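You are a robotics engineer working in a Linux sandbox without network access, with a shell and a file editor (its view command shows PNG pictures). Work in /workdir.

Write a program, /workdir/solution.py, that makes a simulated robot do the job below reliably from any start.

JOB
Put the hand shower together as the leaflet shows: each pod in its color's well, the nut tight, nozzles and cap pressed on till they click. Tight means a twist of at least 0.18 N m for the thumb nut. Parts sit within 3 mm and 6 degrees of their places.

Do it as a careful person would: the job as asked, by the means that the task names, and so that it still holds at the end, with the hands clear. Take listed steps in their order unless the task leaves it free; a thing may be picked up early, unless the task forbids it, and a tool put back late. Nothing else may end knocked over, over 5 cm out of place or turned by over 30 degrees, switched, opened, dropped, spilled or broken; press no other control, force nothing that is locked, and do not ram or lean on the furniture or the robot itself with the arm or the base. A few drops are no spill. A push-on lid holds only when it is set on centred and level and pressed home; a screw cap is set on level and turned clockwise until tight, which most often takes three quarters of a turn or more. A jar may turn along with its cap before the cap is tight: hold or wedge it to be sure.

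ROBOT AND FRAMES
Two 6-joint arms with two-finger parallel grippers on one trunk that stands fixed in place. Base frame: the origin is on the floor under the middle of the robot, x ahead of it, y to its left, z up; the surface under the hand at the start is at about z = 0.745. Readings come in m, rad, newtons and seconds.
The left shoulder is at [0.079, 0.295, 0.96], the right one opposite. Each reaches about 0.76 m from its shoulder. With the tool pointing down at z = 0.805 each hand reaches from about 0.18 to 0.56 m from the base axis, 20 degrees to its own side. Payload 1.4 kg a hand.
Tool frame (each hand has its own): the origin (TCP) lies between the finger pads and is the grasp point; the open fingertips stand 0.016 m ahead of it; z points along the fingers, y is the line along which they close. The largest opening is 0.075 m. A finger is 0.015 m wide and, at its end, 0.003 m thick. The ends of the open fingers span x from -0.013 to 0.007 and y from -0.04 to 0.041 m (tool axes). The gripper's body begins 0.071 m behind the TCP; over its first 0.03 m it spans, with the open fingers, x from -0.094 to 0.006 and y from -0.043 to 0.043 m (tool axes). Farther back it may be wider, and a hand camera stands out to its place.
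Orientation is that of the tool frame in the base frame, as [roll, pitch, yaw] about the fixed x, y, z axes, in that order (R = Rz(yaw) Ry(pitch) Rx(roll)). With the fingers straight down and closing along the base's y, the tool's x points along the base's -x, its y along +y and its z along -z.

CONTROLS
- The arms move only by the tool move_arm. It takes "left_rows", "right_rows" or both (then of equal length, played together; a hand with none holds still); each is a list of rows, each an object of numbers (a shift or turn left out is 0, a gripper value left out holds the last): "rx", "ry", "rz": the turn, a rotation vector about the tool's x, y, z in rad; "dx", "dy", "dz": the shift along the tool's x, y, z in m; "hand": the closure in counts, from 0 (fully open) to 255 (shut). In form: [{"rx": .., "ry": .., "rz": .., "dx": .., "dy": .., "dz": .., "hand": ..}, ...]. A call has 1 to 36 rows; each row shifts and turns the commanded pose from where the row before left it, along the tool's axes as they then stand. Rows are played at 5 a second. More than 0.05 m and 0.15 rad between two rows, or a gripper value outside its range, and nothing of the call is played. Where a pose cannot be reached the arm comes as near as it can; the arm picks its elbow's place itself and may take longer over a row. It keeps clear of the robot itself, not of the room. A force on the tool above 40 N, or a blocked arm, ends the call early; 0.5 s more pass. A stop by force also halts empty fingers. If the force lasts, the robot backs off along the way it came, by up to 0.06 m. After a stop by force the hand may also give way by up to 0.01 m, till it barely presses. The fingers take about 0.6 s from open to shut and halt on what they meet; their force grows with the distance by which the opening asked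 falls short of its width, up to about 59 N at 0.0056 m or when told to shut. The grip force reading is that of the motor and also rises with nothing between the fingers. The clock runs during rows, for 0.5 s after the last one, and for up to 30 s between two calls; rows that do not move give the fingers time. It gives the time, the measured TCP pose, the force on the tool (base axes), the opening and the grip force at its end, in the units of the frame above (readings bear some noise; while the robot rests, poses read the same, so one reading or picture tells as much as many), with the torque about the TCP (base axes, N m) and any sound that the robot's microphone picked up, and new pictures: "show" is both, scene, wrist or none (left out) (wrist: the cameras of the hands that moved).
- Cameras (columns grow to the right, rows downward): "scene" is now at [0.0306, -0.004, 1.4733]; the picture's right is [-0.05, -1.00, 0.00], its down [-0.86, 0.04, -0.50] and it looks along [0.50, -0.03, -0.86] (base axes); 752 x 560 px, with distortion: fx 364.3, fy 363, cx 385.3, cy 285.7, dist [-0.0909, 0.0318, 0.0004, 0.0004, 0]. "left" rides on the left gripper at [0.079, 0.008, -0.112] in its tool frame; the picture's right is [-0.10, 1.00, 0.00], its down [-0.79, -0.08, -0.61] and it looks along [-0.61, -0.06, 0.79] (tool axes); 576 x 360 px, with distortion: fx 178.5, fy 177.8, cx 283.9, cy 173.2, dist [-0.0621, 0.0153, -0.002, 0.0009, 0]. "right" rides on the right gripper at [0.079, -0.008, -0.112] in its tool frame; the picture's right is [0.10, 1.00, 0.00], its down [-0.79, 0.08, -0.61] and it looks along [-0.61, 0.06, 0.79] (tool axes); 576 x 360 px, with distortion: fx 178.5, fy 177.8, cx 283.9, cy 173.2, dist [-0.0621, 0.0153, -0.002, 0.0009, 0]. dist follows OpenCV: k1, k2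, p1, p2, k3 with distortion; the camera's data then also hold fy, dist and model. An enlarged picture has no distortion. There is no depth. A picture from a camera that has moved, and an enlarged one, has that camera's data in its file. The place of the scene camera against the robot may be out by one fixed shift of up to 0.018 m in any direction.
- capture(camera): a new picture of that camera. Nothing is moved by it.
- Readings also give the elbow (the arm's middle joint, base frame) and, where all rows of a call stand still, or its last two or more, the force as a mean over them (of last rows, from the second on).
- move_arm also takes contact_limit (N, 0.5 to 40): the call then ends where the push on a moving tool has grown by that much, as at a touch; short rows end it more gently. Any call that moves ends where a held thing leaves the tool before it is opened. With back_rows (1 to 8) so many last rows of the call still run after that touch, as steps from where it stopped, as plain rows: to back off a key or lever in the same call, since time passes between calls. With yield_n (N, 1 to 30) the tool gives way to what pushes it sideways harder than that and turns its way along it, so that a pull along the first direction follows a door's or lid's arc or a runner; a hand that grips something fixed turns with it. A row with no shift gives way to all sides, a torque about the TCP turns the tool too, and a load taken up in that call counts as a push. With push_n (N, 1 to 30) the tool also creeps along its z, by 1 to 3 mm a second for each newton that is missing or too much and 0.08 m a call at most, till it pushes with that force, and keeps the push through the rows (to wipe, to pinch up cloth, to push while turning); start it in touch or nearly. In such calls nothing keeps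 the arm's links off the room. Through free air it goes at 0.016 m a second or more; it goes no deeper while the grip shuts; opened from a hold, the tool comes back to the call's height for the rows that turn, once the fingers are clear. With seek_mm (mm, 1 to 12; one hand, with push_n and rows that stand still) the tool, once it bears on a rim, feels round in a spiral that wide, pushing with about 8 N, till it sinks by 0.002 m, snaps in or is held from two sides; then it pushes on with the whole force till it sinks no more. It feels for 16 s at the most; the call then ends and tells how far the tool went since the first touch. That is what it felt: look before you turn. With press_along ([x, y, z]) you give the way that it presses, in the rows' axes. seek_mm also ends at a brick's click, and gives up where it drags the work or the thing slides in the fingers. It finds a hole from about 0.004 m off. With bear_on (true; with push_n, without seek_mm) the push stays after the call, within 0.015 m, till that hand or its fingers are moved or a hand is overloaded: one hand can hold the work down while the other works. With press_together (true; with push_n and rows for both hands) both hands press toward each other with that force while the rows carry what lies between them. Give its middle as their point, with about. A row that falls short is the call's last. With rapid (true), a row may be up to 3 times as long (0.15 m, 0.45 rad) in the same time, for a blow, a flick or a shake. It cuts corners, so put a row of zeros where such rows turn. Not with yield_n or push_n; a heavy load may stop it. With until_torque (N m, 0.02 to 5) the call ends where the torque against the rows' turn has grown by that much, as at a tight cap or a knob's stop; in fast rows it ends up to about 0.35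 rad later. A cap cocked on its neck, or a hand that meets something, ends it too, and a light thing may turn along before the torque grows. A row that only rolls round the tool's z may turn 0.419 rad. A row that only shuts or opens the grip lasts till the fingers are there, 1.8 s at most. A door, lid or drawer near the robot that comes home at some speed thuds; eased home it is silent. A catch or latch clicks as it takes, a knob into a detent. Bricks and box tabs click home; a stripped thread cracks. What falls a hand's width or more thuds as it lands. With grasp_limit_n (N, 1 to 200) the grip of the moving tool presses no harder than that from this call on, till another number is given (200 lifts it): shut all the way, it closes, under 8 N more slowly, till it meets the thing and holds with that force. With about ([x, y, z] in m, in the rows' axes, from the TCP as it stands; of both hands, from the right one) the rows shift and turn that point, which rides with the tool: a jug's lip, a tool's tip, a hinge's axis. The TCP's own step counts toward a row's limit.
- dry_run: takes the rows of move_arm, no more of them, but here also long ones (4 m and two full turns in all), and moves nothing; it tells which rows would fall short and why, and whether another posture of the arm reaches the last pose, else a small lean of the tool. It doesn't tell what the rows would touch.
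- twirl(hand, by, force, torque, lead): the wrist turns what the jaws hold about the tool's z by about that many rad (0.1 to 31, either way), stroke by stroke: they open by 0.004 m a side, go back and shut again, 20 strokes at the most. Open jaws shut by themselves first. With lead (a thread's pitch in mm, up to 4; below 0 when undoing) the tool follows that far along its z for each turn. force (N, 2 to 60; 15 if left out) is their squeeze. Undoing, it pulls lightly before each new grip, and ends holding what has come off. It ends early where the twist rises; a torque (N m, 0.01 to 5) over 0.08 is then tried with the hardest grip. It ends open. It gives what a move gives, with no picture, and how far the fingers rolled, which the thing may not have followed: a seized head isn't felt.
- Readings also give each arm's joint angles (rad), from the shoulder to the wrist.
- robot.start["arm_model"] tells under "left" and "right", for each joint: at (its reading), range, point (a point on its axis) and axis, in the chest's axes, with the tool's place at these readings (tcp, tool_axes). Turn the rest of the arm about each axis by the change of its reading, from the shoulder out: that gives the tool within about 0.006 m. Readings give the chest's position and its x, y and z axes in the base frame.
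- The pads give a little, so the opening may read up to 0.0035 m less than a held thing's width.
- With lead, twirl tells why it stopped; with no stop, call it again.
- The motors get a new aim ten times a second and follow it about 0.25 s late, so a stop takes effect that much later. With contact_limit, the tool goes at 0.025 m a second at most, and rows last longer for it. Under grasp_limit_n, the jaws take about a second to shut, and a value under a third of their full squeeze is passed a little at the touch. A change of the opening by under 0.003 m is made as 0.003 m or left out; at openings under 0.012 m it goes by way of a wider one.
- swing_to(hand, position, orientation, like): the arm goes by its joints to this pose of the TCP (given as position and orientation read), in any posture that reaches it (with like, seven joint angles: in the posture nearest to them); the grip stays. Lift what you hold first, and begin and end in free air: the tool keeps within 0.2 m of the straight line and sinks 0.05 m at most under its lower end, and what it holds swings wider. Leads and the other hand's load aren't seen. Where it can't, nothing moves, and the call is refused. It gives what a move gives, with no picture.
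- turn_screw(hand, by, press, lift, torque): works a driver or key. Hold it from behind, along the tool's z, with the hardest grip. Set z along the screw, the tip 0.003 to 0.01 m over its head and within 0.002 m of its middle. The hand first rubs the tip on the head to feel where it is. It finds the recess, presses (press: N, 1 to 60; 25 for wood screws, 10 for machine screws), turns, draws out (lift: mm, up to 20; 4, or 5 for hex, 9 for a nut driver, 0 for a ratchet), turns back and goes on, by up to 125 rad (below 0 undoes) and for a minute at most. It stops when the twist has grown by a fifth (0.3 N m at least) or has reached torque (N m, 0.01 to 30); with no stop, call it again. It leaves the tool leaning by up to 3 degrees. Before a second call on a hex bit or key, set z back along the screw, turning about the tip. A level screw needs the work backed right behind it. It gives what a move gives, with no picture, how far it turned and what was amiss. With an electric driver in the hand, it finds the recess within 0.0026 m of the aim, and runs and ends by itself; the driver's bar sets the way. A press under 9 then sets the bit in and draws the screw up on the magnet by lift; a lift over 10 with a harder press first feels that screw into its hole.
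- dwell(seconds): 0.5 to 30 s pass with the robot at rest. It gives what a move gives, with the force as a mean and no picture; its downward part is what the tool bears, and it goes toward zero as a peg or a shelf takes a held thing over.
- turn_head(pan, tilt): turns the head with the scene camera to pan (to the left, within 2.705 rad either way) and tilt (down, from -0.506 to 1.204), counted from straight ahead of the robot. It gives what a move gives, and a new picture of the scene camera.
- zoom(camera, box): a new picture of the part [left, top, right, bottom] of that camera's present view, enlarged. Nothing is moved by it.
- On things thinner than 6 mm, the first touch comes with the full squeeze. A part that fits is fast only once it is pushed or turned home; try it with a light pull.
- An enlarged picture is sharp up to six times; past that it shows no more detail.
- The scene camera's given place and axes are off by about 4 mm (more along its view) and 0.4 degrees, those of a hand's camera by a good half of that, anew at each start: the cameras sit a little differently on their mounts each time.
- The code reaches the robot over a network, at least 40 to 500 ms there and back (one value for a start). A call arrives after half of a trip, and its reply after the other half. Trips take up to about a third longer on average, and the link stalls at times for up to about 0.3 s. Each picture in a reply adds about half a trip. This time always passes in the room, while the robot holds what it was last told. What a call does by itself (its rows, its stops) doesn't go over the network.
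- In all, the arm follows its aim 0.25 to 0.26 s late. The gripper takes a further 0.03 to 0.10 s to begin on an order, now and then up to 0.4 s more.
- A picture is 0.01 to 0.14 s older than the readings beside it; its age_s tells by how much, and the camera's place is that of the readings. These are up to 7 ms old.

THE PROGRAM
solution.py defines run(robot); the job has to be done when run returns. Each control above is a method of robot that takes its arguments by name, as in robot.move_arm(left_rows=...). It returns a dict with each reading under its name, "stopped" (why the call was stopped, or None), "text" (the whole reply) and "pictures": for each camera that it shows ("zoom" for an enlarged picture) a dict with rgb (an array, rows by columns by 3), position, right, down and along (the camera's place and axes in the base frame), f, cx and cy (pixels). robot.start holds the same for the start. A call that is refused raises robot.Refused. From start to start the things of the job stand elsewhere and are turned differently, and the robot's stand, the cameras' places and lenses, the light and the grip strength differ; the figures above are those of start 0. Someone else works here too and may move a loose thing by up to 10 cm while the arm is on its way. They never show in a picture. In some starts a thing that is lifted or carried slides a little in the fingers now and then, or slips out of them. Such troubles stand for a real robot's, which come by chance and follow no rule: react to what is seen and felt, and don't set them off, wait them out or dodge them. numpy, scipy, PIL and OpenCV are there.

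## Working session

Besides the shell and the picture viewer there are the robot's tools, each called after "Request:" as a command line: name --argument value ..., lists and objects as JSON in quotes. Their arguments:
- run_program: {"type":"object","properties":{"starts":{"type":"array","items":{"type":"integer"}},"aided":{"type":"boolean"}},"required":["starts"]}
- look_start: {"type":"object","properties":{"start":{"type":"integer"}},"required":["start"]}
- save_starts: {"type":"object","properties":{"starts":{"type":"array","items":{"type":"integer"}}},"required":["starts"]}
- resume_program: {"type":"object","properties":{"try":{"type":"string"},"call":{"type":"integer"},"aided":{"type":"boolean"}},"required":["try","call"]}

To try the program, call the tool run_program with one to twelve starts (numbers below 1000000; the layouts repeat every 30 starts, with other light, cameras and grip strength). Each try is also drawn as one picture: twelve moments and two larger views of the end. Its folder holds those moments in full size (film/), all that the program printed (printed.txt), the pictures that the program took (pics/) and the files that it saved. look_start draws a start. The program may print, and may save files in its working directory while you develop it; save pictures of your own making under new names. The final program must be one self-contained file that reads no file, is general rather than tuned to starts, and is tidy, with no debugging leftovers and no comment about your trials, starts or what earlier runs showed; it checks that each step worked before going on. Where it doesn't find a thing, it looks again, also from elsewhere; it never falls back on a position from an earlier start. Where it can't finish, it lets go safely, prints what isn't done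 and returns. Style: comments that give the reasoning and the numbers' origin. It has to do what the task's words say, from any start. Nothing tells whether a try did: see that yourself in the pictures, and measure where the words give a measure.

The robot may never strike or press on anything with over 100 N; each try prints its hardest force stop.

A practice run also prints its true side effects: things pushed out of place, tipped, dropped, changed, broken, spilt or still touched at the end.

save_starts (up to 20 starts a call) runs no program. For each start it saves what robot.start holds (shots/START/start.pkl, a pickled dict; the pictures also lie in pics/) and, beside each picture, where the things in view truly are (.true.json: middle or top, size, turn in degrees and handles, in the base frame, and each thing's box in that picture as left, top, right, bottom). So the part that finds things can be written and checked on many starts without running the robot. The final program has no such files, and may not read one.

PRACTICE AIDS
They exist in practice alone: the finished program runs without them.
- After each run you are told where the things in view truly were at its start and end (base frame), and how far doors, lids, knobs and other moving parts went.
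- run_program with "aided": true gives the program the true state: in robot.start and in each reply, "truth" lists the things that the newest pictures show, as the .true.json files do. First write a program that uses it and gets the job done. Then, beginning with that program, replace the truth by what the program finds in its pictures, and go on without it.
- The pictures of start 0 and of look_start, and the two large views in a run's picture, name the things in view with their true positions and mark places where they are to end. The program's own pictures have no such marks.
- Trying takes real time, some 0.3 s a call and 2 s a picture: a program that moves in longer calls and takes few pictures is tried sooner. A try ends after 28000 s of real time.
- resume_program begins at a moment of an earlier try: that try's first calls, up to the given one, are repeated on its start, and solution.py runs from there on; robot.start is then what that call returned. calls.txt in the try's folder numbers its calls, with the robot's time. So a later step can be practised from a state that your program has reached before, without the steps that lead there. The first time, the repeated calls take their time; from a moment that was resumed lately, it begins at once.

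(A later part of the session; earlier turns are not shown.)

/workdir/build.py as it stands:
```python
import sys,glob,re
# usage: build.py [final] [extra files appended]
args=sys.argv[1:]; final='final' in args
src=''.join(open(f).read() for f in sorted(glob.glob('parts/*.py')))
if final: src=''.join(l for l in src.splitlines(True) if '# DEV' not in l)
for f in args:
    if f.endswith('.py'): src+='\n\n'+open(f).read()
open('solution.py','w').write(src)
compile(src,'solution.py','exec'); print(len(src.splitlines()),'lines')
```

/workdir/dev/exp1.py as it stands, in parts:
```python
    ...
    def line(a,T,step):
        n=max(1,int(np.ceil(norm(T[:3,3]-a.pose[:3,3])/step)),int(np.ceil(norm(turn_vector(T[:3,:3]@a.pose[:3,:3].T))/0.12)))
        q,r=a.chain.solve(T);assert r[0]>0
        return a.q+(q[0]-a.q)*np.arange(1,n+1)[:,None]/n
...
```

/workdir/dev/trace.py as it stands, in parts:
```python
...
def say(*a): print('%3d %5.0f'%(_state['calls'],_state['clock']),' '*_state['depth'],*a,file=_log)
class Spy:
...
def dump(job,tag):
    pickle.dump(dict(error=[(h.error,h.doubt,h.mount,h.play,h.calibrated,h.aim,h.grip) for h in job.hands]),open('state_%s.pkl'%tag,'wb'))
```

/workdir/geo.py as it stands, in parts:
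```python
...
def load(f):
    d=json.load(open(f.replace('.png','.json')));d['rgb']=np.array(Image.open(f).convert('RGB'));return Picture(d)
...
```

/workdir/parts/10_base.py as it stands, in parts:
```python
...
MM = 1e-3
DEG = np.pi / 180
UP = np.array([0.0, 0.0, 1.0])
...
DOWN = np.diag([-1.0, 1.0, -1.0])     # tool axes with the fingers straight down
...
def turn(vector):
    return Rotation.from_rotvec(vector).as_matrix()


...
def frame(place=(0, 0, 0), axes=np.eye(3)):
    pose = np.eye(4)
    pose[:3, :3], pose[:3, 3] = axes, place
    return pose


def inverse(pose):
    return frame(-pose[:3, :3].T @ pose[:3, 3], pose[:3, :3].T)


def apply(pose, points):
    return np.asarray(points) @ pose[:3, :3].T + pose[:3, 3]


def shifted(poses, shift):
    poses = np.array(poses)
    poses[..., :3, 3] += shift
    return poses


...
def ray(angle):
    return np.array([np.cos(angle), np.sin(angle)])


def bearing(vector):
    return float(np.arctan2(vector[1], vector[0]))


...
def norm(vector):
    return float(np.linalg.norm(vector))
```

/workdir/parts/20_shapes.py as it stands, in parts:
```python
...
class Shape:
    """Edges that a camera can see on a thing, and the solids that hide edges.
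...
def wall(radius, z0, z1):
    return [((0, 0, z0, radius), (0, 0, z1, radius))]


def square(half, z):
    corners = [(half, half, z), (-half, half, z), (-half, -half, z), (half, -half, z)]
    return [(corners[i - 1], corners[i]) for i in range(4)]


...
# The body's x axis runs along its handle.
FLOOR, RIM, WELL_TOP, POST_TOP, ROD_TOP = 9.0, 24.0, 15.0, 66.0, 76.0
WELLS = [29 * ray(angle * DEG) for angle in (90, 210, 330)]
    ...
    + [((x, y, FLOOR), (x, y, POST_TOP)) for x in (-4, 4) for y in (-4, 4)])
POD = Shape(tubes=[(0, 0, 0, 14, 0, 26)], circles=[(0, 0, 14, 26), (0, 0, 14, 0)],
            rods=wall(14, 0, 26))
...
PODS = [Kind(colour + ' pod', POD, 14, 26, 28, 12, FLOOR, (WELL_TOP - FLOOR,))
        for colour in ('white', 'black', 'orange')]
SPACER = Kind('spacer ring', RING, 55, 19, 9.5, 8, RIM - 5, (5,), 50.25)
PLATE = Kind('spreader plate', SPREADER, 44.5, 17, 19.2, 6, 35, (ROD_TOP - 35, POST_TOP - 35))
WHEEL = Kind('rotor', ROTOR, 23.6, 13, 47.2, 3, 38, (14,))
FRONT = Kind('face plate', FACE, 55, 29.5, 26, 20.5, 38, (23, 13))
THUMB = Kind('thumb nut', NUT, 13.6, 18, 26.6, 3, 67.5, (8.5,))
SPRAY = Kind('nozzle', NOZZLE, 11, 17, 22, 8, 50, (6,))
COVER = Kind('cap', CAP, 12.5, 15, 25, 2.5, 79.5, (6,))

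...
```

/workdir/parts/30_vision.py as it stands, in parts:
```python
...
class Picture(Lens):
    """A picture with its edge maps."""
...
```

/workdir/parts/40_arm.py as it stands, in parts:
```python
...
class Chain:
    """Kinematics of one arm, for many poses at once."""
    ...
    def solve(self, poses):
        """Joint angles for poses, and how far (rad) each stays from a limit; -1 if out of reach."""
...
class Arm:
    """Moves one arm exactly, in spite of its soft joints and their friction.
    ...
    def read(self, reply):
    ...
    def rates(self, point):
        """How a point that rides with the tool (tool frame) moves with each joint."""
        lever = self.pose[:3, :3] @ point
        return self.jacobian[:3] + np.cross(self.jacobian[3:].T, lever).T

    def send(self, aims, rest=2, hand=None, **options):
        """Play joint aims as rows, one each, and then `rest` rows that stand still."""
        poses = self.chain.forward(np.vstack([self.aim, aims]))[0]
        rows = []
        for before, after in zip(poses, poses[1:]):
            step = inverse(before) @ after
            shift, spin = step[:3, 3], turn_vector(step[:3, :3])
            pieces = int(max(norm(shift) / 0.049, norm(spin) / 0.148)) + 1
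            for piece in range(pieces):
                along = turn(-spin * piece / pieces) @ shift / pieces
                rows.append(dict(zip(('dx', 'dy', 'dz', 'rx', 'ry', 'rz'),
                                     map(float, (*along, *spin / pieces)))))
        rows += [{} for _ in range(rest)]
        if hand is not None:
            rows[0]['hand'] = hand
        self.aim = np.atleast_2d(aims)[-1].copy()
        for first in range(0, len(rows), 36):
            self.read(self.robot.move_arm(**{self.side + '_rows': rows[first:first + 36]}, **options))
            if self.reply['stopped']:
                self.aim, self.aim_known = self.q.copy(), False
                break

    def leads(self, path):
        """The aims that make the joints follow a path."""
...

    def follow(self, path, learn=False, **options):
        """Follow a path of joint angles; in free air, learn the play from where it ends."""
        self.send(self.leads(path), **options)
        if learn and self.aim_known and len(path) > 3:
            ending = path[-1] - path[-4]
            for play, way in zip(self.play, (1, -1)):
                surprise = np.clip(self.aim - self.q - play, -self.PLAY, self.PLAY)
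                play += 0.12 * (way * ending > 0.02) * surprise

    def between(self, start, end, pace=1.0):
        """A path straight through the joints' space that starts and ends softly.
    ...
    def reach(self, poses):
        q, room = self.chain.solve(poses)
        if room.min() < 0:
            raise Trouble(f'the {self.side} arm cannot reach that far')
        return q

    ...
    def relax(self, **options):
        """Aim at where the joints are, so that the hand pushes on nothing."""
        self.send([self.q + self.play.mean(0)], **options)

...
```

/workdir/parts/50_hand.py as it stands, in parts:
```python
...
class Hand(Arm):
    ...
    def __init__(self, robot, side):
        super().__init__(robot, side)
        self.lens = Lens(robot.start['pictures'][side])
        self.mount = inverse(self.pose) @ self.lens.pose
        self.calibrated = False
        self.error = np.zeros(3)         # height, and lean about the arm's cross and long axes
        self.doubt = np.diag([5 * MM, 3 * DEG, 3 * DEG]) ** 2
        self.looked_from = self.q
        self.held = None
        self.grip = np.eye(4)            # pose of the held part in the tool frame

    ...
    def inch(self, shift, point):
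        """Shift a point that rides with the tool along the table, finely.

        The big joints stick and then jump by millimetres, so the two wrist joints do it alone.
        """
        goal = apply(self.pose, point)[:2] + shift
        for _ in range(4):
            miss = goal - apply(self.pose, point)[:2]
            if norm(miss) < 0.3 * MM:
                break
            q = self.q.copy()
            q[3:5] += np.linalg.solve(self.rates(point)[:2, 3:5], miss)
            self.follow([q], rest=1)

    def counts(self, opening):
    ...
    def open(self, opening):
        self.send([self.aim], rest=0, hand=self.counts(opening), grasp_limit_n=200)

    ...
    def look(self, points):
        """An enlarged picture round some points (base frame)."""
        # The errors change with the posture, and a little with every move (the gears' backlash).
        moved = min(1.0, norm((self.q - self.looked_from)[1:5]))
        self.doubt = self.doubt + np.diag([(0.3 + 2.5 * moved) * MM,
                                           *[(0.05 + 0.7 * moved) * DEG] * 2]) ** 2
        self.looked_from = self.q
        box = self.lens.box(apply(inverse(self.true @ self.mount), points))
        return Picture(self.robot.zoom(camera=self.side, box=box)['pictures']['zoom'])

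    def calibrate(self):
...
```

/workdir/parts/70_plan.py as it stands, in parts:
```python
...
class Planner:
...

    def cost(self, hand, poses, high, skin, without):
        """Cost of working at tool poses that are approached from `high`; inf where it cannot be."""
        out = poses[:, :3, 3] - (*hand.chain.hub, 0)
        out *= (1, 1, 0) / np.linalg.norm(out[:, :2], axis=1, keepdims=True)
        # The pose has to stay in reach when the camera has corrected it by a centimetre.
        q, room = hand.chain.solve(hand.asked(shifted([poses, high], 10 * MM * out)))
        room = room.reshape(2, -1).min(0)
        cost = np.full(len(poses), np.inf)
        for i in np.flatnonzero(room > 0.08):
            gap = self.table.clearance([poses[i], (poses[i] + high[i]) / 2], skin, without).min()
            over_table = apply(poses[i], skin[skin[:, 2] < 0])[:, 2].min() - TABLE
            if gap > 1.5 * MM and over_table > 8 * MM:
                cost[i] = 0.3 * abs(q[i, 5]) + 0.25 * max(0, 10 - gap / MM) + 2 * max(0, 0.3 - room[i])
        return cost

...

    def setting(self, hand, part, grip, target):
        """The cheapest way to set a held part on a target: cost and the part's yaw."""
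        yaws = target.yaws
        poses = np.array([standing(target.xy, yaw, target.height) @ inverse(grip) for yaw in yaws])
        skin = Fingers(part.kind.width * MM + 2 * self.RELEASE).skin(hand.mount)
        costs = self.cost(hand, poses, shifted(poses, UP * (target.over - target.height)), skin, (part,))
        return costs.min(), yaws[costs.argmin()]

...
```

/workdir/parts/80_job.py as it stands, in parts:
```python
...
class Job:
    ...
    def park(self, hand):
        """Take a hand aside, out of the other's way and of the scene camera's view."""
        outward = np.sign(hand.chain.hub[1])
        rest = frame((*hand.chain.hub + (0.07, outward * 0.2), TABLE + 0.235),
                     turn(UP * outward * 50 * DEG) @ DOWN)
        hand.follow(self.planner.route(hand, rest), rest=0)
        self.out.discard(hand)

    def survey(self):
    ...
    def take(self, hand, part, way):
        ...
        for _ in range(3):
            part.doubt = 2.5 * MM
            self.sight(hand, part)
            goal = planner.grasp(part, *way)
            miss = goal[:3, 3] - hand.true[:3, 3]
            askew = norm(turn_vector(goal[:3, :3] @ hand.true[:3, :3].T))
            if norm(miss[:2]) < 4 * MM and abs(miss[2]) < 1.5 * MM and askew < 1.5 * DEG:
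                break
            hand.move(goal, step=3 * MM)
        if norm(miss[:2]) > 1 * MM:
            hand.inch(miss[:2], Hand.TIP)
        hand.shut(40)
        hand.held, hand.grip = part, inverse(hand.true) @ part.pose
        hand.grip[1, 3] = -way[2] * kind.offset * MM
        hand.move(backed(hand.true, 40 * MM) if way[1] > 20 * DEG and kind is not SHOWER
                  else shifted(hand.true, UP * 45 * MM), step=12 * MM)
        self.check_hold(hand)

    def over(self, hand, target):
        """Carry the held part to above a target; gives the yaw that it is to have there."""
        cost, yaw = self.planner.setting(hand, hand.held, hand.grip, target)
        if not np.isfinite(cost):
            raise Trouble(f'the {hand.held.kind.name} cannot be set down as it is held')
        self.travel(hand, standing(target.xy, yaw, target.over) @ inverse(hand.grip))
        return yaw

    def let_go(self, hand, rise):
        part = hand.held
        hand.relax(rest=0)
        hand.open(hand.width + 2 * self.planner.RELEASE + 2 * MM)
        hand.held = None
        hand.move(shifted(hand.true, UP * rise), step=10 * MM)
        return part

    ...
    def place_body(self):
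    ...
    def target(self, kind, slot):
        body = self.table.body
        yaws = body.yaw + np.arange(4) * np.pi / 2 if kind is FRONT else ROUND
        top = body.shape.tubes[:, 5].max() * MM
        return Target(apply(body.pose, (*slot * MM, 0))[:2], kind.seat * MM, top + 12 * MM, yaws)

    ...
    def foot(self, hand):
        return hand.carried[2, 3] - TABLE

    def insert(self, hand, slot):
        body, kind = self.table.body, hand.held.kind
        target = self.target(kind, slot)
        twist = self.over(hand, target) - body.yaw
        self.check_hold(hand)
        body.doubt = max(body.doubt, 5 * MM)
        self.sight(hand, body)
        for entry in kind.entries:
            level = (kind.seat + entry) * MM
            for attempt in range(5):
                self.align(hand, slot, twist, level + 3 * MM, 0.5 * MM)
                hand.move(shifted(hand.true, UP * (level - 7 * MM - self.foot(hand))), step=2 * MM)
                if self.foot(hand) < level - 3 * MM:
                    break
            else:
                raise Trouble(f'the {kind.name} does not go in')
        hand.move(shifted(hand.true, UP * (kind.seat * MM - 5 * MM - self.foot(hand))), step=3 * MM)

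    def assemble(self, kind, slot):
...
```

View /workdir/v/a.png

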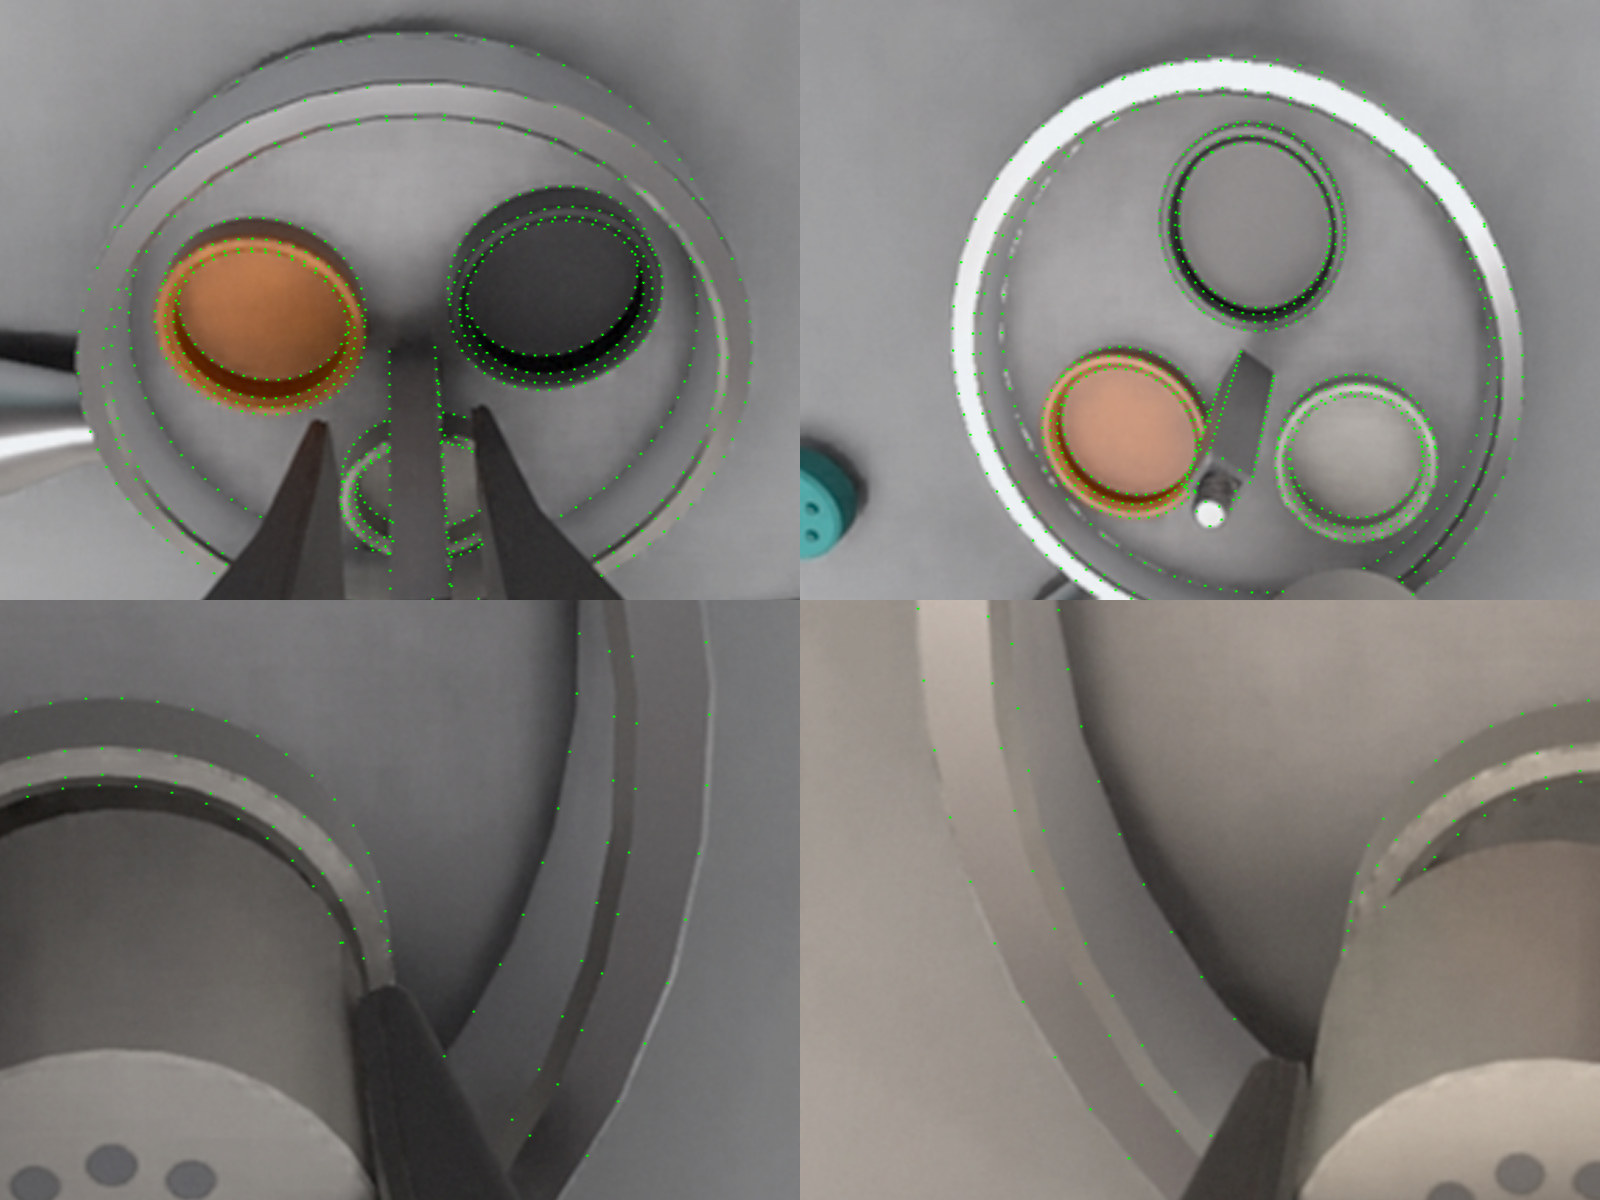

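```bash
cd /workdir && python3 - <<'EOF'
import re
s=open('parts/20_shapes.py').read()
a=s.index('FLOOR, RIM, WELL_TOP');b=s.index('POD = Shape')
s=s[:a]+'''FLOOR, WELL_TOP, RIM, POST_TOP, ROD_TOP = 6.0, 12.5, 22.0, 64.0, 76.0
WELLS = [28 * ray(angle * DEG) for angle in (90, 210, 330)]
HOLES = [35 * ray(angle * DEG) for angle in (0, 90, 180, 270)]

BODY = Shape(
    tubes=[(0, 0, 50.3, 54.75, 0, RIM), (0, 0, 0, 54.75, 0, FLOOR), (0, 0, 0, 4.2, 0, POST_TOP),
           (0, 0, 0, 3, 0, ROD_TOP - 1)] + [(x, y, 14.7, 17.1, FLOOR, WELL_TOP) for x, y in WELLS]
    + [(x, 0, 0, 9.5, 0, 22) for x in range(65, 200, 16)],
    circles=[(0, 0, 54.75, RIM), (0, 0, 51, RIM), (0, 0, 50, FLOOR), (0, 0, 54.75, 3.4),
             (0, 0, 2, ROD_TOP)]
    + [(x, y, r, z) for x, y in WELLS
       for r, z in ((17.1, WELL_TOP), (15.55, WELL_TOP), (17.1, FLOOR), (14.4, FLOOR))],
    rods=wall(3, POST_TOP, ROD_TOP - 2) + [((95, 0, 10.5, 11.5), (185, 0, 10.5, 11.5))],
    lines=square(4, POST_TOP)
    + [((x, y, FLOOR), (x, y, POST_TOP)) for x in (-4, 4) for y in (-4, 4)])
'''+s[b:]
s=s.replace("19.2, 6, 35, (ROD_TOP - 35, POST_TOP - 35))","19.2, 6, 32, (POST_TOP - 32,))")
s=s.replace("47.2, 3, 38, (14,))","47.2, 3, 35, (14,))").replace("26, 20.5, 38, (23, 13))","26, 20.5, 36, (26, 14))")
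s=s.replace("26.6, 3, 67.5, (8.5,))","26.6, 3, 65.5, (10.5,))").replace("22, 8, 50, (6,))","22, 8, 48, (6,))").replace("25, 2.5, 79.5, (6,))","25, 2.5, 77.5, (6,))")
open('parts/20_shapes.py','w').write(s)

s=open('parts/40_arm.py').read()
s=s.replace('''    def follow(self, path, learn=False, **options):
        """Follow a path of joint angles; in free air, learn the play from where it ends."""
        self.send(self.leads(path), **options)
        if learn and self.aim_known and len(path) > 3:
            ending = path[-1] - path[-4]
            for play, way in zip(self.play, (1, -1)):
                surprise = np.clip(self.aim - self.q - play, -self.PLAY, self.PLAY)
                play += 0.12 * (way * ending > 0.02) * surprise
''','''    def follow(self, path, settle=True, learn=False, **options):
        """Follow a path of joint angles.

        Settling aims at the middle of each joint's play in the end, so that none creeps on.
        In free air the play can be learnt from where the joints come to rest.
        """
        aims = self.leads(path)
        tail = [aims[-1], aims[-1], path[-1] + self.play.mean(0)] if settle else []
        self.send([*aims, *tail], **options)
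        if learn and self.aim_known and len(path) > 3:
            ending = path[-1] - path[-4]
            for play, way in zip(self.play, (1, -1)):
                surprise = np.clip(aims[-1] - self.q - play, -self.PLAY, self.PLAY)
                play += 0.12 * (way * ending > 0.02) * surprise
''')
s=s.replace("def send(self, aims, rest=2,","def send(self, aims, rest=0,")
open('parts/40_arm.py','w').write(s)

s=open('parts/50_hand.py').read()
s=s.replace('''        for _ in range(4):
            miss = goal - apply(self.pose, point)[:2]
            if norm(miss) < 0.3 * MM:
                break
            q = self.q.copy()
            q[3:5] += np.linalg.solve(self.rates(point)[:2, 3:5], miss)
            self.follow([q], rest=1)
''','''        urge = np.zeros(6)
        for _ in range(5):
            miss = goal - apply(self.pose, point)[:2]
            if norm(miss) < 0.35 * MM:
                break
            before, step = self.q, np.zeros(6)
            step[3:5] = np.linalg.solve(self.rates(point)[:2, 3:5], miss)
            aim = self.leads([before + step])[0] + urge * np.sign(step)
            self.send([aim, aim, before + step + self.play.mean(0)])
            # A joint that has not budged gets a harder tug the next time.
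            urge += 3e-3 * (np.abs(step) > 1e-3) * (np.abs(self.q - before) < 0.4 * np.abs(step))
''')
s=s.replace(", rest=0, hand",", hand")
s=s.replace('''        self.mount = inverse(self.pose) @ self.lens.pose
''','''        self.mount = self.given_mount = inverse(self.pose) @ self.lens.pose
''')
s=s.replace('''        return Picture(self.robot.zoom(camera=self.side, box=box)['pictures']['zoom'])
''','''        picture = Picture(self.robot.zoom(camera=self.side, box=box)['pictures']['zoom'])
        self.pose = picture.pose @ inverse(self.given_mount)
        return picture
''')
open('parts/50_hand.py','w').write(s)

s=open('parts/70_plan.py').read()
s=s.replace("def cost(self, hand, poses, high, skin, without):","def cost(self, hand, poses, high, skin, without, spare=1.0):")
s=s.replace("10 * MM * out)","spare * 12 * MM * out)").replace("room > 0.08","room > spare * 0.08")
s=s.replace("def setting(self, hand, part, grip, target):","def setting(self, hand, part, grip, target, spare=1.0):")
s=s.replace('''        costs = self.cost(hand, poses, shifted(poses, UP * (target.over - target.height)), skin, (part,))
''','''        high = shifted(poses, UP * (target.over - target.height))
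        costs = self.cost(hand, poses, high, skin, (part,), spare)
''')
open('parts/70_plan.py','w').write(s)

s=open('parts/80_job.py').read()
s=s.replace("rest), rest=0)","rest), settle=False)").replace(", rest=0)",", settle=False)").replace("hand.relax(rest=0)","hand.relax()")
s=s.replace("step=3 * MM)\n        part.xy","step=3 * MM, settle=False, rest=1)\n        part.xy")
s=s.replace("step=2 * MM)","step=2 * MM, settle=False, rest=2)").replace("self.foot(hand))), step=3 * MM)","self.foot(hand))), step=3 * MM, settle=False, rest=2)")
s=s.replace('''        cost, yaw = self.planner.setting(hand, hand.held, hand.grip, target)
        if not np.isfinite(cost):
            raise''','''        for spare in (1, 0.2):
            cost, yaw = self.planner.setting(hand, hand.held, hand.grip, target, spare)
            if np.isfinite(cost):
                break
        else:
            raise''')
s=s.replace("level + 3 * MM, 0.5 * MM)","level + 3 * MM, 0.7 * MM)")
open('parts/80_job.py','w').write(s)
EOF
cat > dev/exp2.py <<'EOF'
def run(robot):
    job=Job(Spy(robot))
    try:
        job.survey()
        job.place_body()
        for kind,slot in [*zip(PODS,WELLS),*[(k,np.zeros(2)) for k in (SPACER,PLATE,WHEEL,FRONT)]]:
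            for attempt in range(3):
                try: job.assemble(kind,slot);break
                except Trouble:
                    if any(h.held for h in job.hands): raise
                    job.survey()
            pickle.dump(dict(hands=[{k:v for k,v in vars(h).items() if k not in('robot','reply')} for h in job.hands]).__repr__(),open('junk','wb')) if 0 else None
        for h in list(job.out): job.park(h)
    except Exception:
        say(traceback.format_exc()[-300:])
EOF
python3 build.py dev/trace.py dev/exp2.py
```

```text
1338 lines
```

Request:
run_program --starts '[34,35]' --aided true

```text
start 34: the program ran to its end; ended at 463 s after 278 calls; force stops 0; side effects: shw rotor is still touched; picture: runs/011_start34/film.png
truly, at the start (base frame, m): hand shower body middle [0.559, -0.088, 0.783], turned -96.0 degrees; white filter pod middle [0.447, 0.175, 0.758], turned 75.0 degrees; black filter pod middle [0.347, -0.023, 0.758], turned 151.0 degrees; orange filter pod middle [0.366, 0.034, 0.758], turned 61.0 degrees; spacer ring middle [0.576, 0.172, 0.754], turned -127.0 degrees; spreader plate middle [0.4, 0.288, 0.754], turned -154.0 degrees; rotor middle [0.515, 0.309, 0.752], turned -78.0 degrees; face plate middle [0.571, -0.405, 0.76], turned -28.0 degrees; spray nozzle middle [0.42, 0.083, 0.754], turned -26.0 degrees; spray nozzle middle [0.393, -0.257, 0.754], turned -145.0 degrees; spray nozzle middle [0.4, -0.206, 0.754], turned 70.0 degrees; spray nozzle middle [0.406, -0.332, 0.754], turned 138.0 degrees; thumb nut middle [0.456, -0.246, 0.754], turned 124.0 degrees; center cap middle [0.443, -0.094, 0.752], turned 124.0 degrees
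truly, at the end (base frame, m): hand shower body middle [0.353, -0.074, 0.783], turned -106.0 degrees; white filter pod middle [0.4, -0.01, 0.764], turned 112.0 degrees; black filter pod middle [0.366, 0.025, 0.764], turned 121.0 degrees; orange filter pod middle [0.353, -0.022, 0.764], turned 28.0 degrees; spacer ring middle [0.372, -0.002, 0.771], turned 142.0 degrees; spreader plate middle [0.372, -0.002, 0.786], turned 135.0 degrees; rotor middle [0.512, 0.312, 0.791], turned -78.0 degrees; face plate middle [0.571, -0.405, 0.76], turned -28.0 degrees; spray nozzle middle [0.42, 0.083, 0.754], turned -26.0 degrees; spray nozzle middle [0.393, -0.257, 0.754], turned -145.0 degrees; spray nozzle middle [0.4, -0.206, 0.754], turned 70.0 degrees; spray nozzle middle [0.406, -0.332, 0.754], turned 138.0 degrees; thumb nut middle [0.456, -0.246, 0.754], turned 124.0 degrees; center cap middle [0.443, -0.094, 0.752], turned 124.0 degrees; glass shade middle [0.42, -0.695, 0.775], turned -73.0 degrees

start 35: the program ran to its end; ended at 123 s after 72 calls; force stops 0; side effects: shw pod black is still touched; picture: runs/011_start35/film.png
truly, at the start (base frame, m): hand shower body middle [0.466, -0.054, 0.783], turned -99.0 degrees; white filter pod middle [0.358, 0.397, 0.758], turned 104.0 degrees; black filter pod middle [0.262, -0.125, 0.758], turned 135.0 degrees; orange filter pod middle [0.272, 0.378, 0.758], turned -178.0 degrees; spacer ring middle [0.277, 0.124, 0.754], turned 126.0 degrees; spreader plate middle [0.383, 0.272, 0.754], turned 6.0 degrees; rotor middle [0.574, 0.266, 0.752], turned 173.0 degrees; face plate middle [0.544, -0.451, 0.76], turned 84.0 degrees; spray nozzle middle [0.317, -0.047, 0.754], turned 175.0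 degrees; spray nozzle middle [0.436, 0.146, 0.754], turned -12.0 degrees; spray nozzle middle [0.327, -0.192, 0.754], turned -35.0 degrees; spray nozzle middle [0.243, -0.429, 0.754], turned -73.0 degrees; thumb nut middle [0.378, -0.222, 0.754], turned 83.0 degrees; center cap middle [0.301, -0.252, 0.752], turned -120.0 degrees; leaflet middle [0.667, -0.038, 0.878], turned -92.0 degrees
truly, at the end (base frame, m): hand shower body middle [0.38, -0.035, 0.783], turned -84.0 degrees; white filter pod middle [0.4, 0.042, 0.764], turned 60.0 degrees; black filter pod middle [0.258, -0.122, 0.798], turned 135.0 degrees; orange filter pod middle [0.272, 0.378, 0.758], turned -178.0 degrees; spacer ring middle [0.277, 0.124, 0.754], turned 126.0 degrees; spreader plate middle [0.383, 0.272, 0.754], turned 6.0 degrees; rotor middle [0.574, 0.266, 0.752], turned 173.0 degrees; face plate middle [0.544, -0.451, 0.76], turned 84.0 degrees; spray nozzle middle [0.317, -0.047, 0.754], turned 175.0 degrees; spray nozzle middle [0.436, 0.146, 0.754], turned -12.0 degrees; spray nozzle middle [0.327, -0.192, 0.754], turned -35.0 degrees; spray nozzle middle [0.243, -0.429, 0.754], turned -73.0 degrees; thumb nut middle [0.378, -0.222, 0.754], turned 83.0 degrees; center cap middle [0.301, -0.252, 0.752], turned -120.0 degrees; glass shade middle [0.32, -0.695, 0.775], turned -73.0 degrees; leaflet middle [0.667, -0.038, 0.878], turned -92.0 degrees
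```

```bash
cd /workdir; for s in 34 35; do echo == $s; sed -n '/assemble spacer/,$p' runs/011_start$s/log.txt | grep -v "travel\|park" | cut -c1-170 | head -90; done
```

```text
== 34
190   317  assemble spacer ring [0.0 0.0]
190   317   take left spacer ring@[576.0 172.0] (1.066,0,1)
194   331    measure spacer ring q0.60 n446 dx [ 0.3 -0.3  0.0  2.1 -0.0 -0.1] at [576.3 171.7] -127.0 err [-1.5  0.2  1.4]
195   333    move to [532.8 196.9  47.5] tcp[535.9 196.1  52.4] F[-1.6 -0.3  0.3] Mz -0.02 w 23.6
196   335    move to [532.8 196.9  23.5] tcp[531.7 197.5  24.9] F[-2.3  0.9  0.6] Mz 0.04 w 23.6
197   335    measure spacer ring q0.58 n420 dx [ 0.5 -0.8 -0.0 -0.2 -0.2  0.1] at [576.8 170.9] -127.0 err [-1.7 -0.0  1.4]
200   340    inch [ 1.5 -1.9] tcp[533.1 196.4  22.7] F[ 1.6  0.1 -0.6] Mz -0.03 w 23.6
201   342    shut 40 tcp[533.1 196.3  22.9] F[ 2.4 -0.4  0.2] Mz 0.01 w 8.7
202   344    move to [533.1 196.3  67.9] tcp[529.3 197.0  59.9] foot[572.8 171.6  36.3] lean 0.9 F[-0.9  0.3 -1.6] Mz 0.03 w 8.7
203   344    feel q0.54 n362 dx [-3.3  0.3 -2.3  0.4  0.0 -0.0] grip [ -1.9 -50.0  21.5]
203   344   insert left [0.0 0.0]
205   351    feel q0.53 n362 dx [ 0.1 -0.1  0.3  0.2  0.1 -0.0] grip [ -1.8 -50.0  21.8]
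206   351    measure body q0.68 n1125 dx [-0.9  2.7  2.6 -1.3 -0.0  0.1] at [370.2  -3.6] -105.4 err [-3.0 -0.1  1.5]
206   351    align left [0.0 0.0] 4.241 0.025 0.0007
207   355     move to [396.8  39.1  46.4] tcp[397.3  37.8  48.3] foot[371.3  -5.0  26.6] lean 0.9 F[-0.7  1.5  0.2] Mz -0.02 w 8.7
208   355     feel q0.58 n359 dx [ 0.1 -0.0 -0.0  0.0  0.0 -0.0] grip [ -1.7 -50.0  21.7]
208   355     measure body q0.56 n891 dx [-0.5 -0.4 -0.1 -0.1  0.1  0.0] at [369.7  -4.0] -105.5 err [-3.2  0.1  1.6]
213   363     inch [-1.1  1.2] tcp[396.7  38.1  43.9] foot[370.6  -4.5  22.0] lean 1.1 F[ 2.1 -1.2 -0.5] Mz -0.01 w 8.7
214   363     feel q0.58 n359 dx [-0.1 -0.1  0.2  0.0 -0.1  0.0] grip [ -1.8 -50.1  21.9]
214   363     measure body q0.58 n819 dx [-0.1 -0.8 -0.1 -0.4  0.0  0.0] at [369.6  -4.8] -105.6 err [-3.5  0.1  1.6]
215   366     move to [396.4  37.8  46.6] tcp[395.5  39.3  45.5] foot[369.1  -3.3  23.5] lean 0.4 F[-0.6 -0.4  0.3] Mz 0.01 w 8.7
216   366     feel q0.54 n362 dx [-0.0 -0.1  0.1  0.0  0.0 -0.0] grip [ -1.8 -50.2  22.0]
216   366     measure body q0.57 n829 dx [ 0.5  0.4  0.1 -0.1  0.0  0.0] at [370.1  -4.4] -105.4 err [-3.6  0.1  1.6]
221   373     inch [ 1.0 -0.5] tcp[396.6  38.2  41.4] foot[370.4  -4.5  19.2] lean 0.9 F[ 2.0 -1.1 -0.2] Mz 0.00 w 8.7
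222   373     feel q0.53 n361 dx [-0.0 -0.0  0.1  0.0 -0.0 -0.0] grip [ -1.8 -50.2  22.1]
222   373     measure body q0.57 n804 dx [-0.2 -0.3 -0.1  0.1  0.0  0.0] at [370.0  -4.8] -105.5 err [-3.6  0.1  1.6]
223   376     move to [396.7  37.9  46.9] tcp[396.1  38.3  46.5] foot[369.5  -4.3  24.4] lean 0.3 F[ 0.6 -0.8  0.9] Mz 0.01 w 8.7
224   376     feel q0.59 n362 dx [ 0.1  0.0  0.0  0.0  0.1 -0.0] grip [ -1.7 -50.2  22.2]
224   376     measure body q0.57 n865 dx [-0.1  0.6  0.1 -0.0 -0.0 -0.0] at [369.9  -4.2] -105.5 err [-3.6  0.1  1.6]
226   380     inch [0.8 0.4] tcp[396.5  38.5  46.3] foot[369.9  -4.0  23.9] lean 0.5 F[ 1.3 -1.5 -0.2] Mz 0.00 w 8.7
227   382    move to [396.5  38.5  37.3] tcp[396.0  39.0  38.5] foot[369.5  -3.6  16.2] lean 0.6 F[ 0.6 -0.0  3.0] Mz -0.01 w 8.7
228   384    move to [396.0  39.0  34.3] tcp[396.1  39.1  38.0] foot[369.7  -3.6  15.7] lean 0.6 F[ 2.1 -1.5  5.0] Mz 0.05 w 8.7
228   384   let_go left 0.03
231   388    move to [395.7  38.5  67.7] tcp[393.0  40.5  61.7] F[ 2.1 -1.9  0.0] Mz -0.03 w 17.7
232   388   measure body q0.56 n1382 dx [-0.2  0.1 -0.0 -0.5  0.1  0.1] at [369.7  -4.1] -105.5 err [-4.1  0.2  1.7]
232   388  assemble spreader plate [0.0 0.0]
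232   388   take left spreader plate@[400.0 288.0] (-0.03529,0,1)
235   394    measure spreader plate q0.79 n288 dx [-1.7  0.6  0.0  3.3 -0.3 -0.4] at [398.3 288.6] -154.0 err [-0.8 -0.1  1.3]
236   396    move to [399.3 288.6  47.5] tcp[394.5 288.6  46.6] F[-0.6  0.2  0.7] Mz 0.04 w 33.8
237   398    move to [399.3 288.6  21.5] tcp[396.7 288.8  20.9] F[-1.4 -0.3 -0.2] Mz 0.02 w 33.8
238   398    measure spreader plate q0.72 n273 dx [-0.3  0.1 -0.0 -0.2 -0.1 -0.1] at [398.0 288.7] -154.0 err [-1.0 -0.2  1.1]
239   400    inch [2.2 0.1] tcp[399.0 288.8  19.9] F[ 0.7 -1.2 -0.2] Mz -0.01 w 33.8
240   401    shut 40 tcp[398.6 289.1  19.8] F[ 1.6  0.1 -0.2] Mz 0.02 w 18.1
241   403    move to [398.6 289.1  64.8] tcp[395.6 288.9  63.9] foot[395.0 288.8  44.1] lean 0.1 F[-0.1 -0.2  0.1] Mz 0.00 w 18.1
242   403    feel q0.75 n219 dx [ 0.0  0.3 -0.3  0.0  0.1 -0.0] grip [ 0.8  0.3 19.4]
242   403   insert left [0.0 0.0]
244   408    feel q0.72 n220 dx [ 0.2 -0.1 -0.0 -0.2 -0.1  0.0] grip [ 1.0  0.2 19.4]
245   408    measure body q0.61 n487 dx [-1.6  2.3 -0.3 -2.9  0.9  0.1] at [368.2  -1.8] -105.7 err [-3.9  0.7  1.3]
245   408    align left [0.0 0.0] 4.197 0.067 0.0007
246   412     move to [368.4  -2.6  86.4] tcp[367.7  -2.5  83.3] foot[367.5  -1.5  63.8] lean 0.4 F[ 2.6 -1.3  1.0] Mz 0.01 w 18.1
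247   412     feel q0.77 n216 dx [ 0.0 -0.0 -0.0 -0.0  0.0  0.0] grip [ 1.0  0.2 19.4]
247   412     measure body q0.62 n348 dx [ 0.6 -0.6 -0.1 -0.0 -0.0 -0.0] at [368.7  -2.4] -105.9 err [-4.0  0.7  1.2]
248   414     move to [369.0  -3.3  86.4] tcp[367.8  -2.7  83.3] foot[367.5  -1.8  63.9] lean 0.2 F[ 3.4 -2.6  1.5] Mz 0.03 w 18.1
249   414     feel q0.76 n216 dx [-0.0  0.0  0.0 -0.0 -0.0  0.0] grip [ 1.0  0.2 19.5]
249   414     measure body q0.61 n345 dx [ 0.2 -0.1  0.1  0.1  0.0  0.0] at [369.0  -2.5] -105.8 err [-3.9  0.7  1.3]
250   417     move to [369.2  -3.3  86.5] tcp[368.4  -2.1  82.8] foot[368.2  -1.2  63.3] lean 0.2 F[ 0.2 -0.5  0.0] Mz 0.02 w 18.1
251   417     feel q0.76 n216 dx [ 0.1 -0.0 -0.1 -0.0 -0.0  0.0] grip [ 1.1  0.2 19.4]
251   417     measure body q0.62 n344 dx [ 0.2  0.5  0.1  0.1 -0.0 -0.0] at [369.2  -2.0] -105.6 err [-3.8  0.7  1.3]
252   420     move to [369.5  -2.9  86.4] tcp[367.4  -2.0  83.7] foot[367.1  -1.0  64.3] lean 0.3 F[ 1.4 -1.6  0.3] Mz -0.04 w 18.1
253   420     feel q0.74 n218 dx [-0.0 -0.0  0.1  0.0  0.0 -0.0] grip [ 1.1  0.2 19.4]
253   420     measure body q0.60 n340 dx [-0.2 -0.4 -0.1  0.0 -0.0  0.0] at [369.0  -2.4] -105.7 err [-3.8  0.7  1.3]
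254   423     move to [369.3  -3.3  86.4] tcp[367.8  -1.9  83.4] foot[367.5  -0.9  63.9] lean 0.3 F[ 1.1 -2.6  0.1] Mz -0.02 w 18.1
255   423     feel q0.75 n214 dx [-0.0 -0.0 -0.0 -0.0 -0.0  0.0] grip [ 1.1  0.1 19.4]
255   423     measure body q0.60 n342 dx [ 0.2  0.2 -0.1 -0.1 -0.0 -0.0] at [369.2  -2.2] -105.7 err [-3.9  0.7  1.3]
256   426     move to [369.5  -3.1  86.4] tcp[367.7  -2.2  84.3] foot[367.4  -1.3  64.9] lean 0.3 F[ 1.4 -1.5 -0.6] Mz 0.03 w 18.1
257   428    move to [367.7  -2.2  76.4] tcp[368.7  -2.7  76.4] foot[368.6  -1.8  57.0] lean 0.6 F[0.5 0.3 1.2] Mz 0.01 w 18.1
258   431    move to [368.7  -2.7  46.4] tcp[369.7  -2.8  50.5] foot[369.6  -2.0  31.1] lean 0.7 F[ 0.6 -0.1  4.2] Mz -0.01 w 18.1
258   431   let_go left 0.03
261   436    move to [369.6  -3.4  81.3] tcp[368.2  -1.6  76.1] F[ 0.9 -1.0 -1.0] Mz 0.00 w 27.1
262   436   measure body q0.62 n757 dx [-0.4 -0.6 -0.4 -0.1 -0.1  0.1] at [368.8  -2.8] -106.1 err [-3.9  0.6  1.4]
262   436  assemble rotor [0.0 0.0]
262   436   take left rotor@[515.0 309.0] (0.01978,0,1)
265   444    measure rotor q0.79 n392 dx [-2.1  0.5  0.0  2.4 -0.2 -0.1] at [512.9 309.5] -78.0 err [-1.5  0.4  1.3]
266   446    move to [513.9 309.5  47.5] tcp[513.0 310.3  47.1] F[0.2 0.3 0.8] Mz 0.02 w 61.1
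267   448    move to [513.9 309.5  18.5] tcp[511.0 310.7  16.9] F[-0.5 -0.6 -0.3] Mz 0.03 w 61.1
268   448    measure rotor q0.73 n390 dx [ 0.7  0.1 -0.0 -0.2 -0.2 -0.2] at [513.5 309.6] -78.0 err [-1.7  0.2  1.1]
269   450    move to [514.5 309.6  18.5] tcp[512.3 311.1  19.4] F[-0.3  0.1  0.1] Mz 0.00 w 61.1
270   450    measure rotor q0.75 n390 dx [ 0.1  0.1  0.0  0.2 -0.0 -0.0] at [513.7 309.7] -78.0 err [-1.5  0.2  1.1]
275   458    inch [ 2.1 -1.4] tcp[512.3 311.2  15.0] F[ 3.8 -0.5  2.7] Mz -0.02 w 61.1
276   460    shut 40 tcp[512.5 313.6  14.9] F[4.7 0.4 2.3] Mz -0.01 w 46.0
277   462    move to [512.5 313.6  59.9] tcp[509.3 313.5  54.6] foot[510.2 313.5  39.7] lean 0.5 F[ 1.6  0.0 -1.7] Mz -0.02 w 46.0
278   462    feel q0.73 n325 dx [-0.6  0.0 -0.1 -0.0 -0.1  0.0] grip [-1.3  0.0 14.8]
278   462   insert left [0.0 0.0]
278   462   !! insert Trouble('the rotor cannot be set down as it is held')
278   462  !! assemble Trouble('the rotor cannot be set down as it is held')
278   462  ution.py", line 1211, in insert
    twist = self.over(hand, target) - body.yaw
            ~~~~~~~~~^^^^^^^^^^^^^^
  File "solution.py", line 1080, in over
    raise Trouble(f'the {hand.held.kind.name} cannot be set down as it is held')
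== 35
```

```bash
cd /workdir && cat > dev/exp3.py <<'EOF'
import pickle
def tool_at(arm,p,roll=0,tilt=0):
    az=bearing(np.array(p[:2])-arm.chain.hub)
    return frame(p,turn(UP*(az+roll))@turn([0,-tilt,0])@DOWN)
def run(robot):
    log=[]
    a=Arm(robot,'left');o=Arm(robot,'right')
    o.follow(o.between(o.q,o.reach(tool_at(o,[0.15,-0.5,0.98]))[0]),settle=False)
    def rec(tag): log.append(dict(tag=tag,q=a.q,qj=np.array(a.reply['left_joint angles'])[Chain.JOINTS],aim=a.aim.copy(),pose=a.pose,t=a.reply['clock'],F=a.reply['left_force'],M=a.reply['left_wrist_torque'],J=a.jacobian))
    for k,p in enumerate(([0.37,0.0,0.87],[0.33,0.25,0.85])):
        q0=a.reach(tool_at(a,p))[0]
        a.follow(a.between(a.q,q0),settle=False,rest=2);rec('arrive')
        a.send([q0]);rec('centre')
        for i in range(3): a.send([q0]);rec('hold')
        for i in range(4):
            d=np.zeros(6);d[3]=0.014*(-1)**i
            a.send([q0+d,q0+d,q0]);rec('pulse')
        if k==0:
            amp=np.array([12,48,32,24,24,24])*1e-3
            tri=np.r_[np.arange(1,9),np.arange(7,-9,-1),np.arange(-7,1)]/8
            for js in ([1,4],[2,0,5],[3]):
                m=np.zeros(6);m[js]=1
                for t in tri: a.send([q0+amp*m*t]);rec('ramp%d'%js[0])
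    pickle.dump(log,open('log.pkl','wb'))
EOF
python3 build.py dev/exp3.py
cat > dev/an3.py <<'EOF'
import pickle,sys,numpy as np,cv2
f=lambda v:' '.join('%6.1f'%x for x in v)
W=np.full((300*len(sys.argv[1:]),1800,3),255,np.uint8)
for n,fn in enumerate(sys.argv[1:]):
    L=pickle.load(open(fn,'rb'))
    for e in L:
        if not e['tag'].startswith('ramp'): print('%-8s'%e['tag'],'lead',f((e['aim']-e['q'])*1e3),'| pos',f(e['pose'][:3,3]*1e3))
    q0=L[1]['aim']
    for j,tag in enumerate(('ramp2','ramp1','ramp2','ramp3','ramp1','ramp2')):
        S=[e for e in L if e['tag']==tag];sc=2.8 if j in(1,2) else 5.5
        o=np.array([150+300*j,150+300*n])
        for g in range(-50,51,10):
            if abs(g*sc)<145:
                c=(150,)*3 if g==0 else (225,)*3
                cv2.line(W,tuple(o+[int(g*sc),-145]),tuple(o+[int(g*sc),145]),c);cv2.line(W,tuple(o+[-145,int(g*sc)]),tuple(o+[145,int(g*sc)]),c)
        P=np.array([o+sc*1e3*np.array([e['aim'][j]-q0[j],-(e['q'][j]-q0[j])]) for e in S]).astype(int)
        cv2.polylines(W,[P],False,(255,0,0),1,cv2.LINE_AA)
        for p in P: cv2.circle(W,tuple(p),2,(0,0,255),-1)
cv2.imwrite('v/a.png',W)
EOF
```

```text
1267 lines
```

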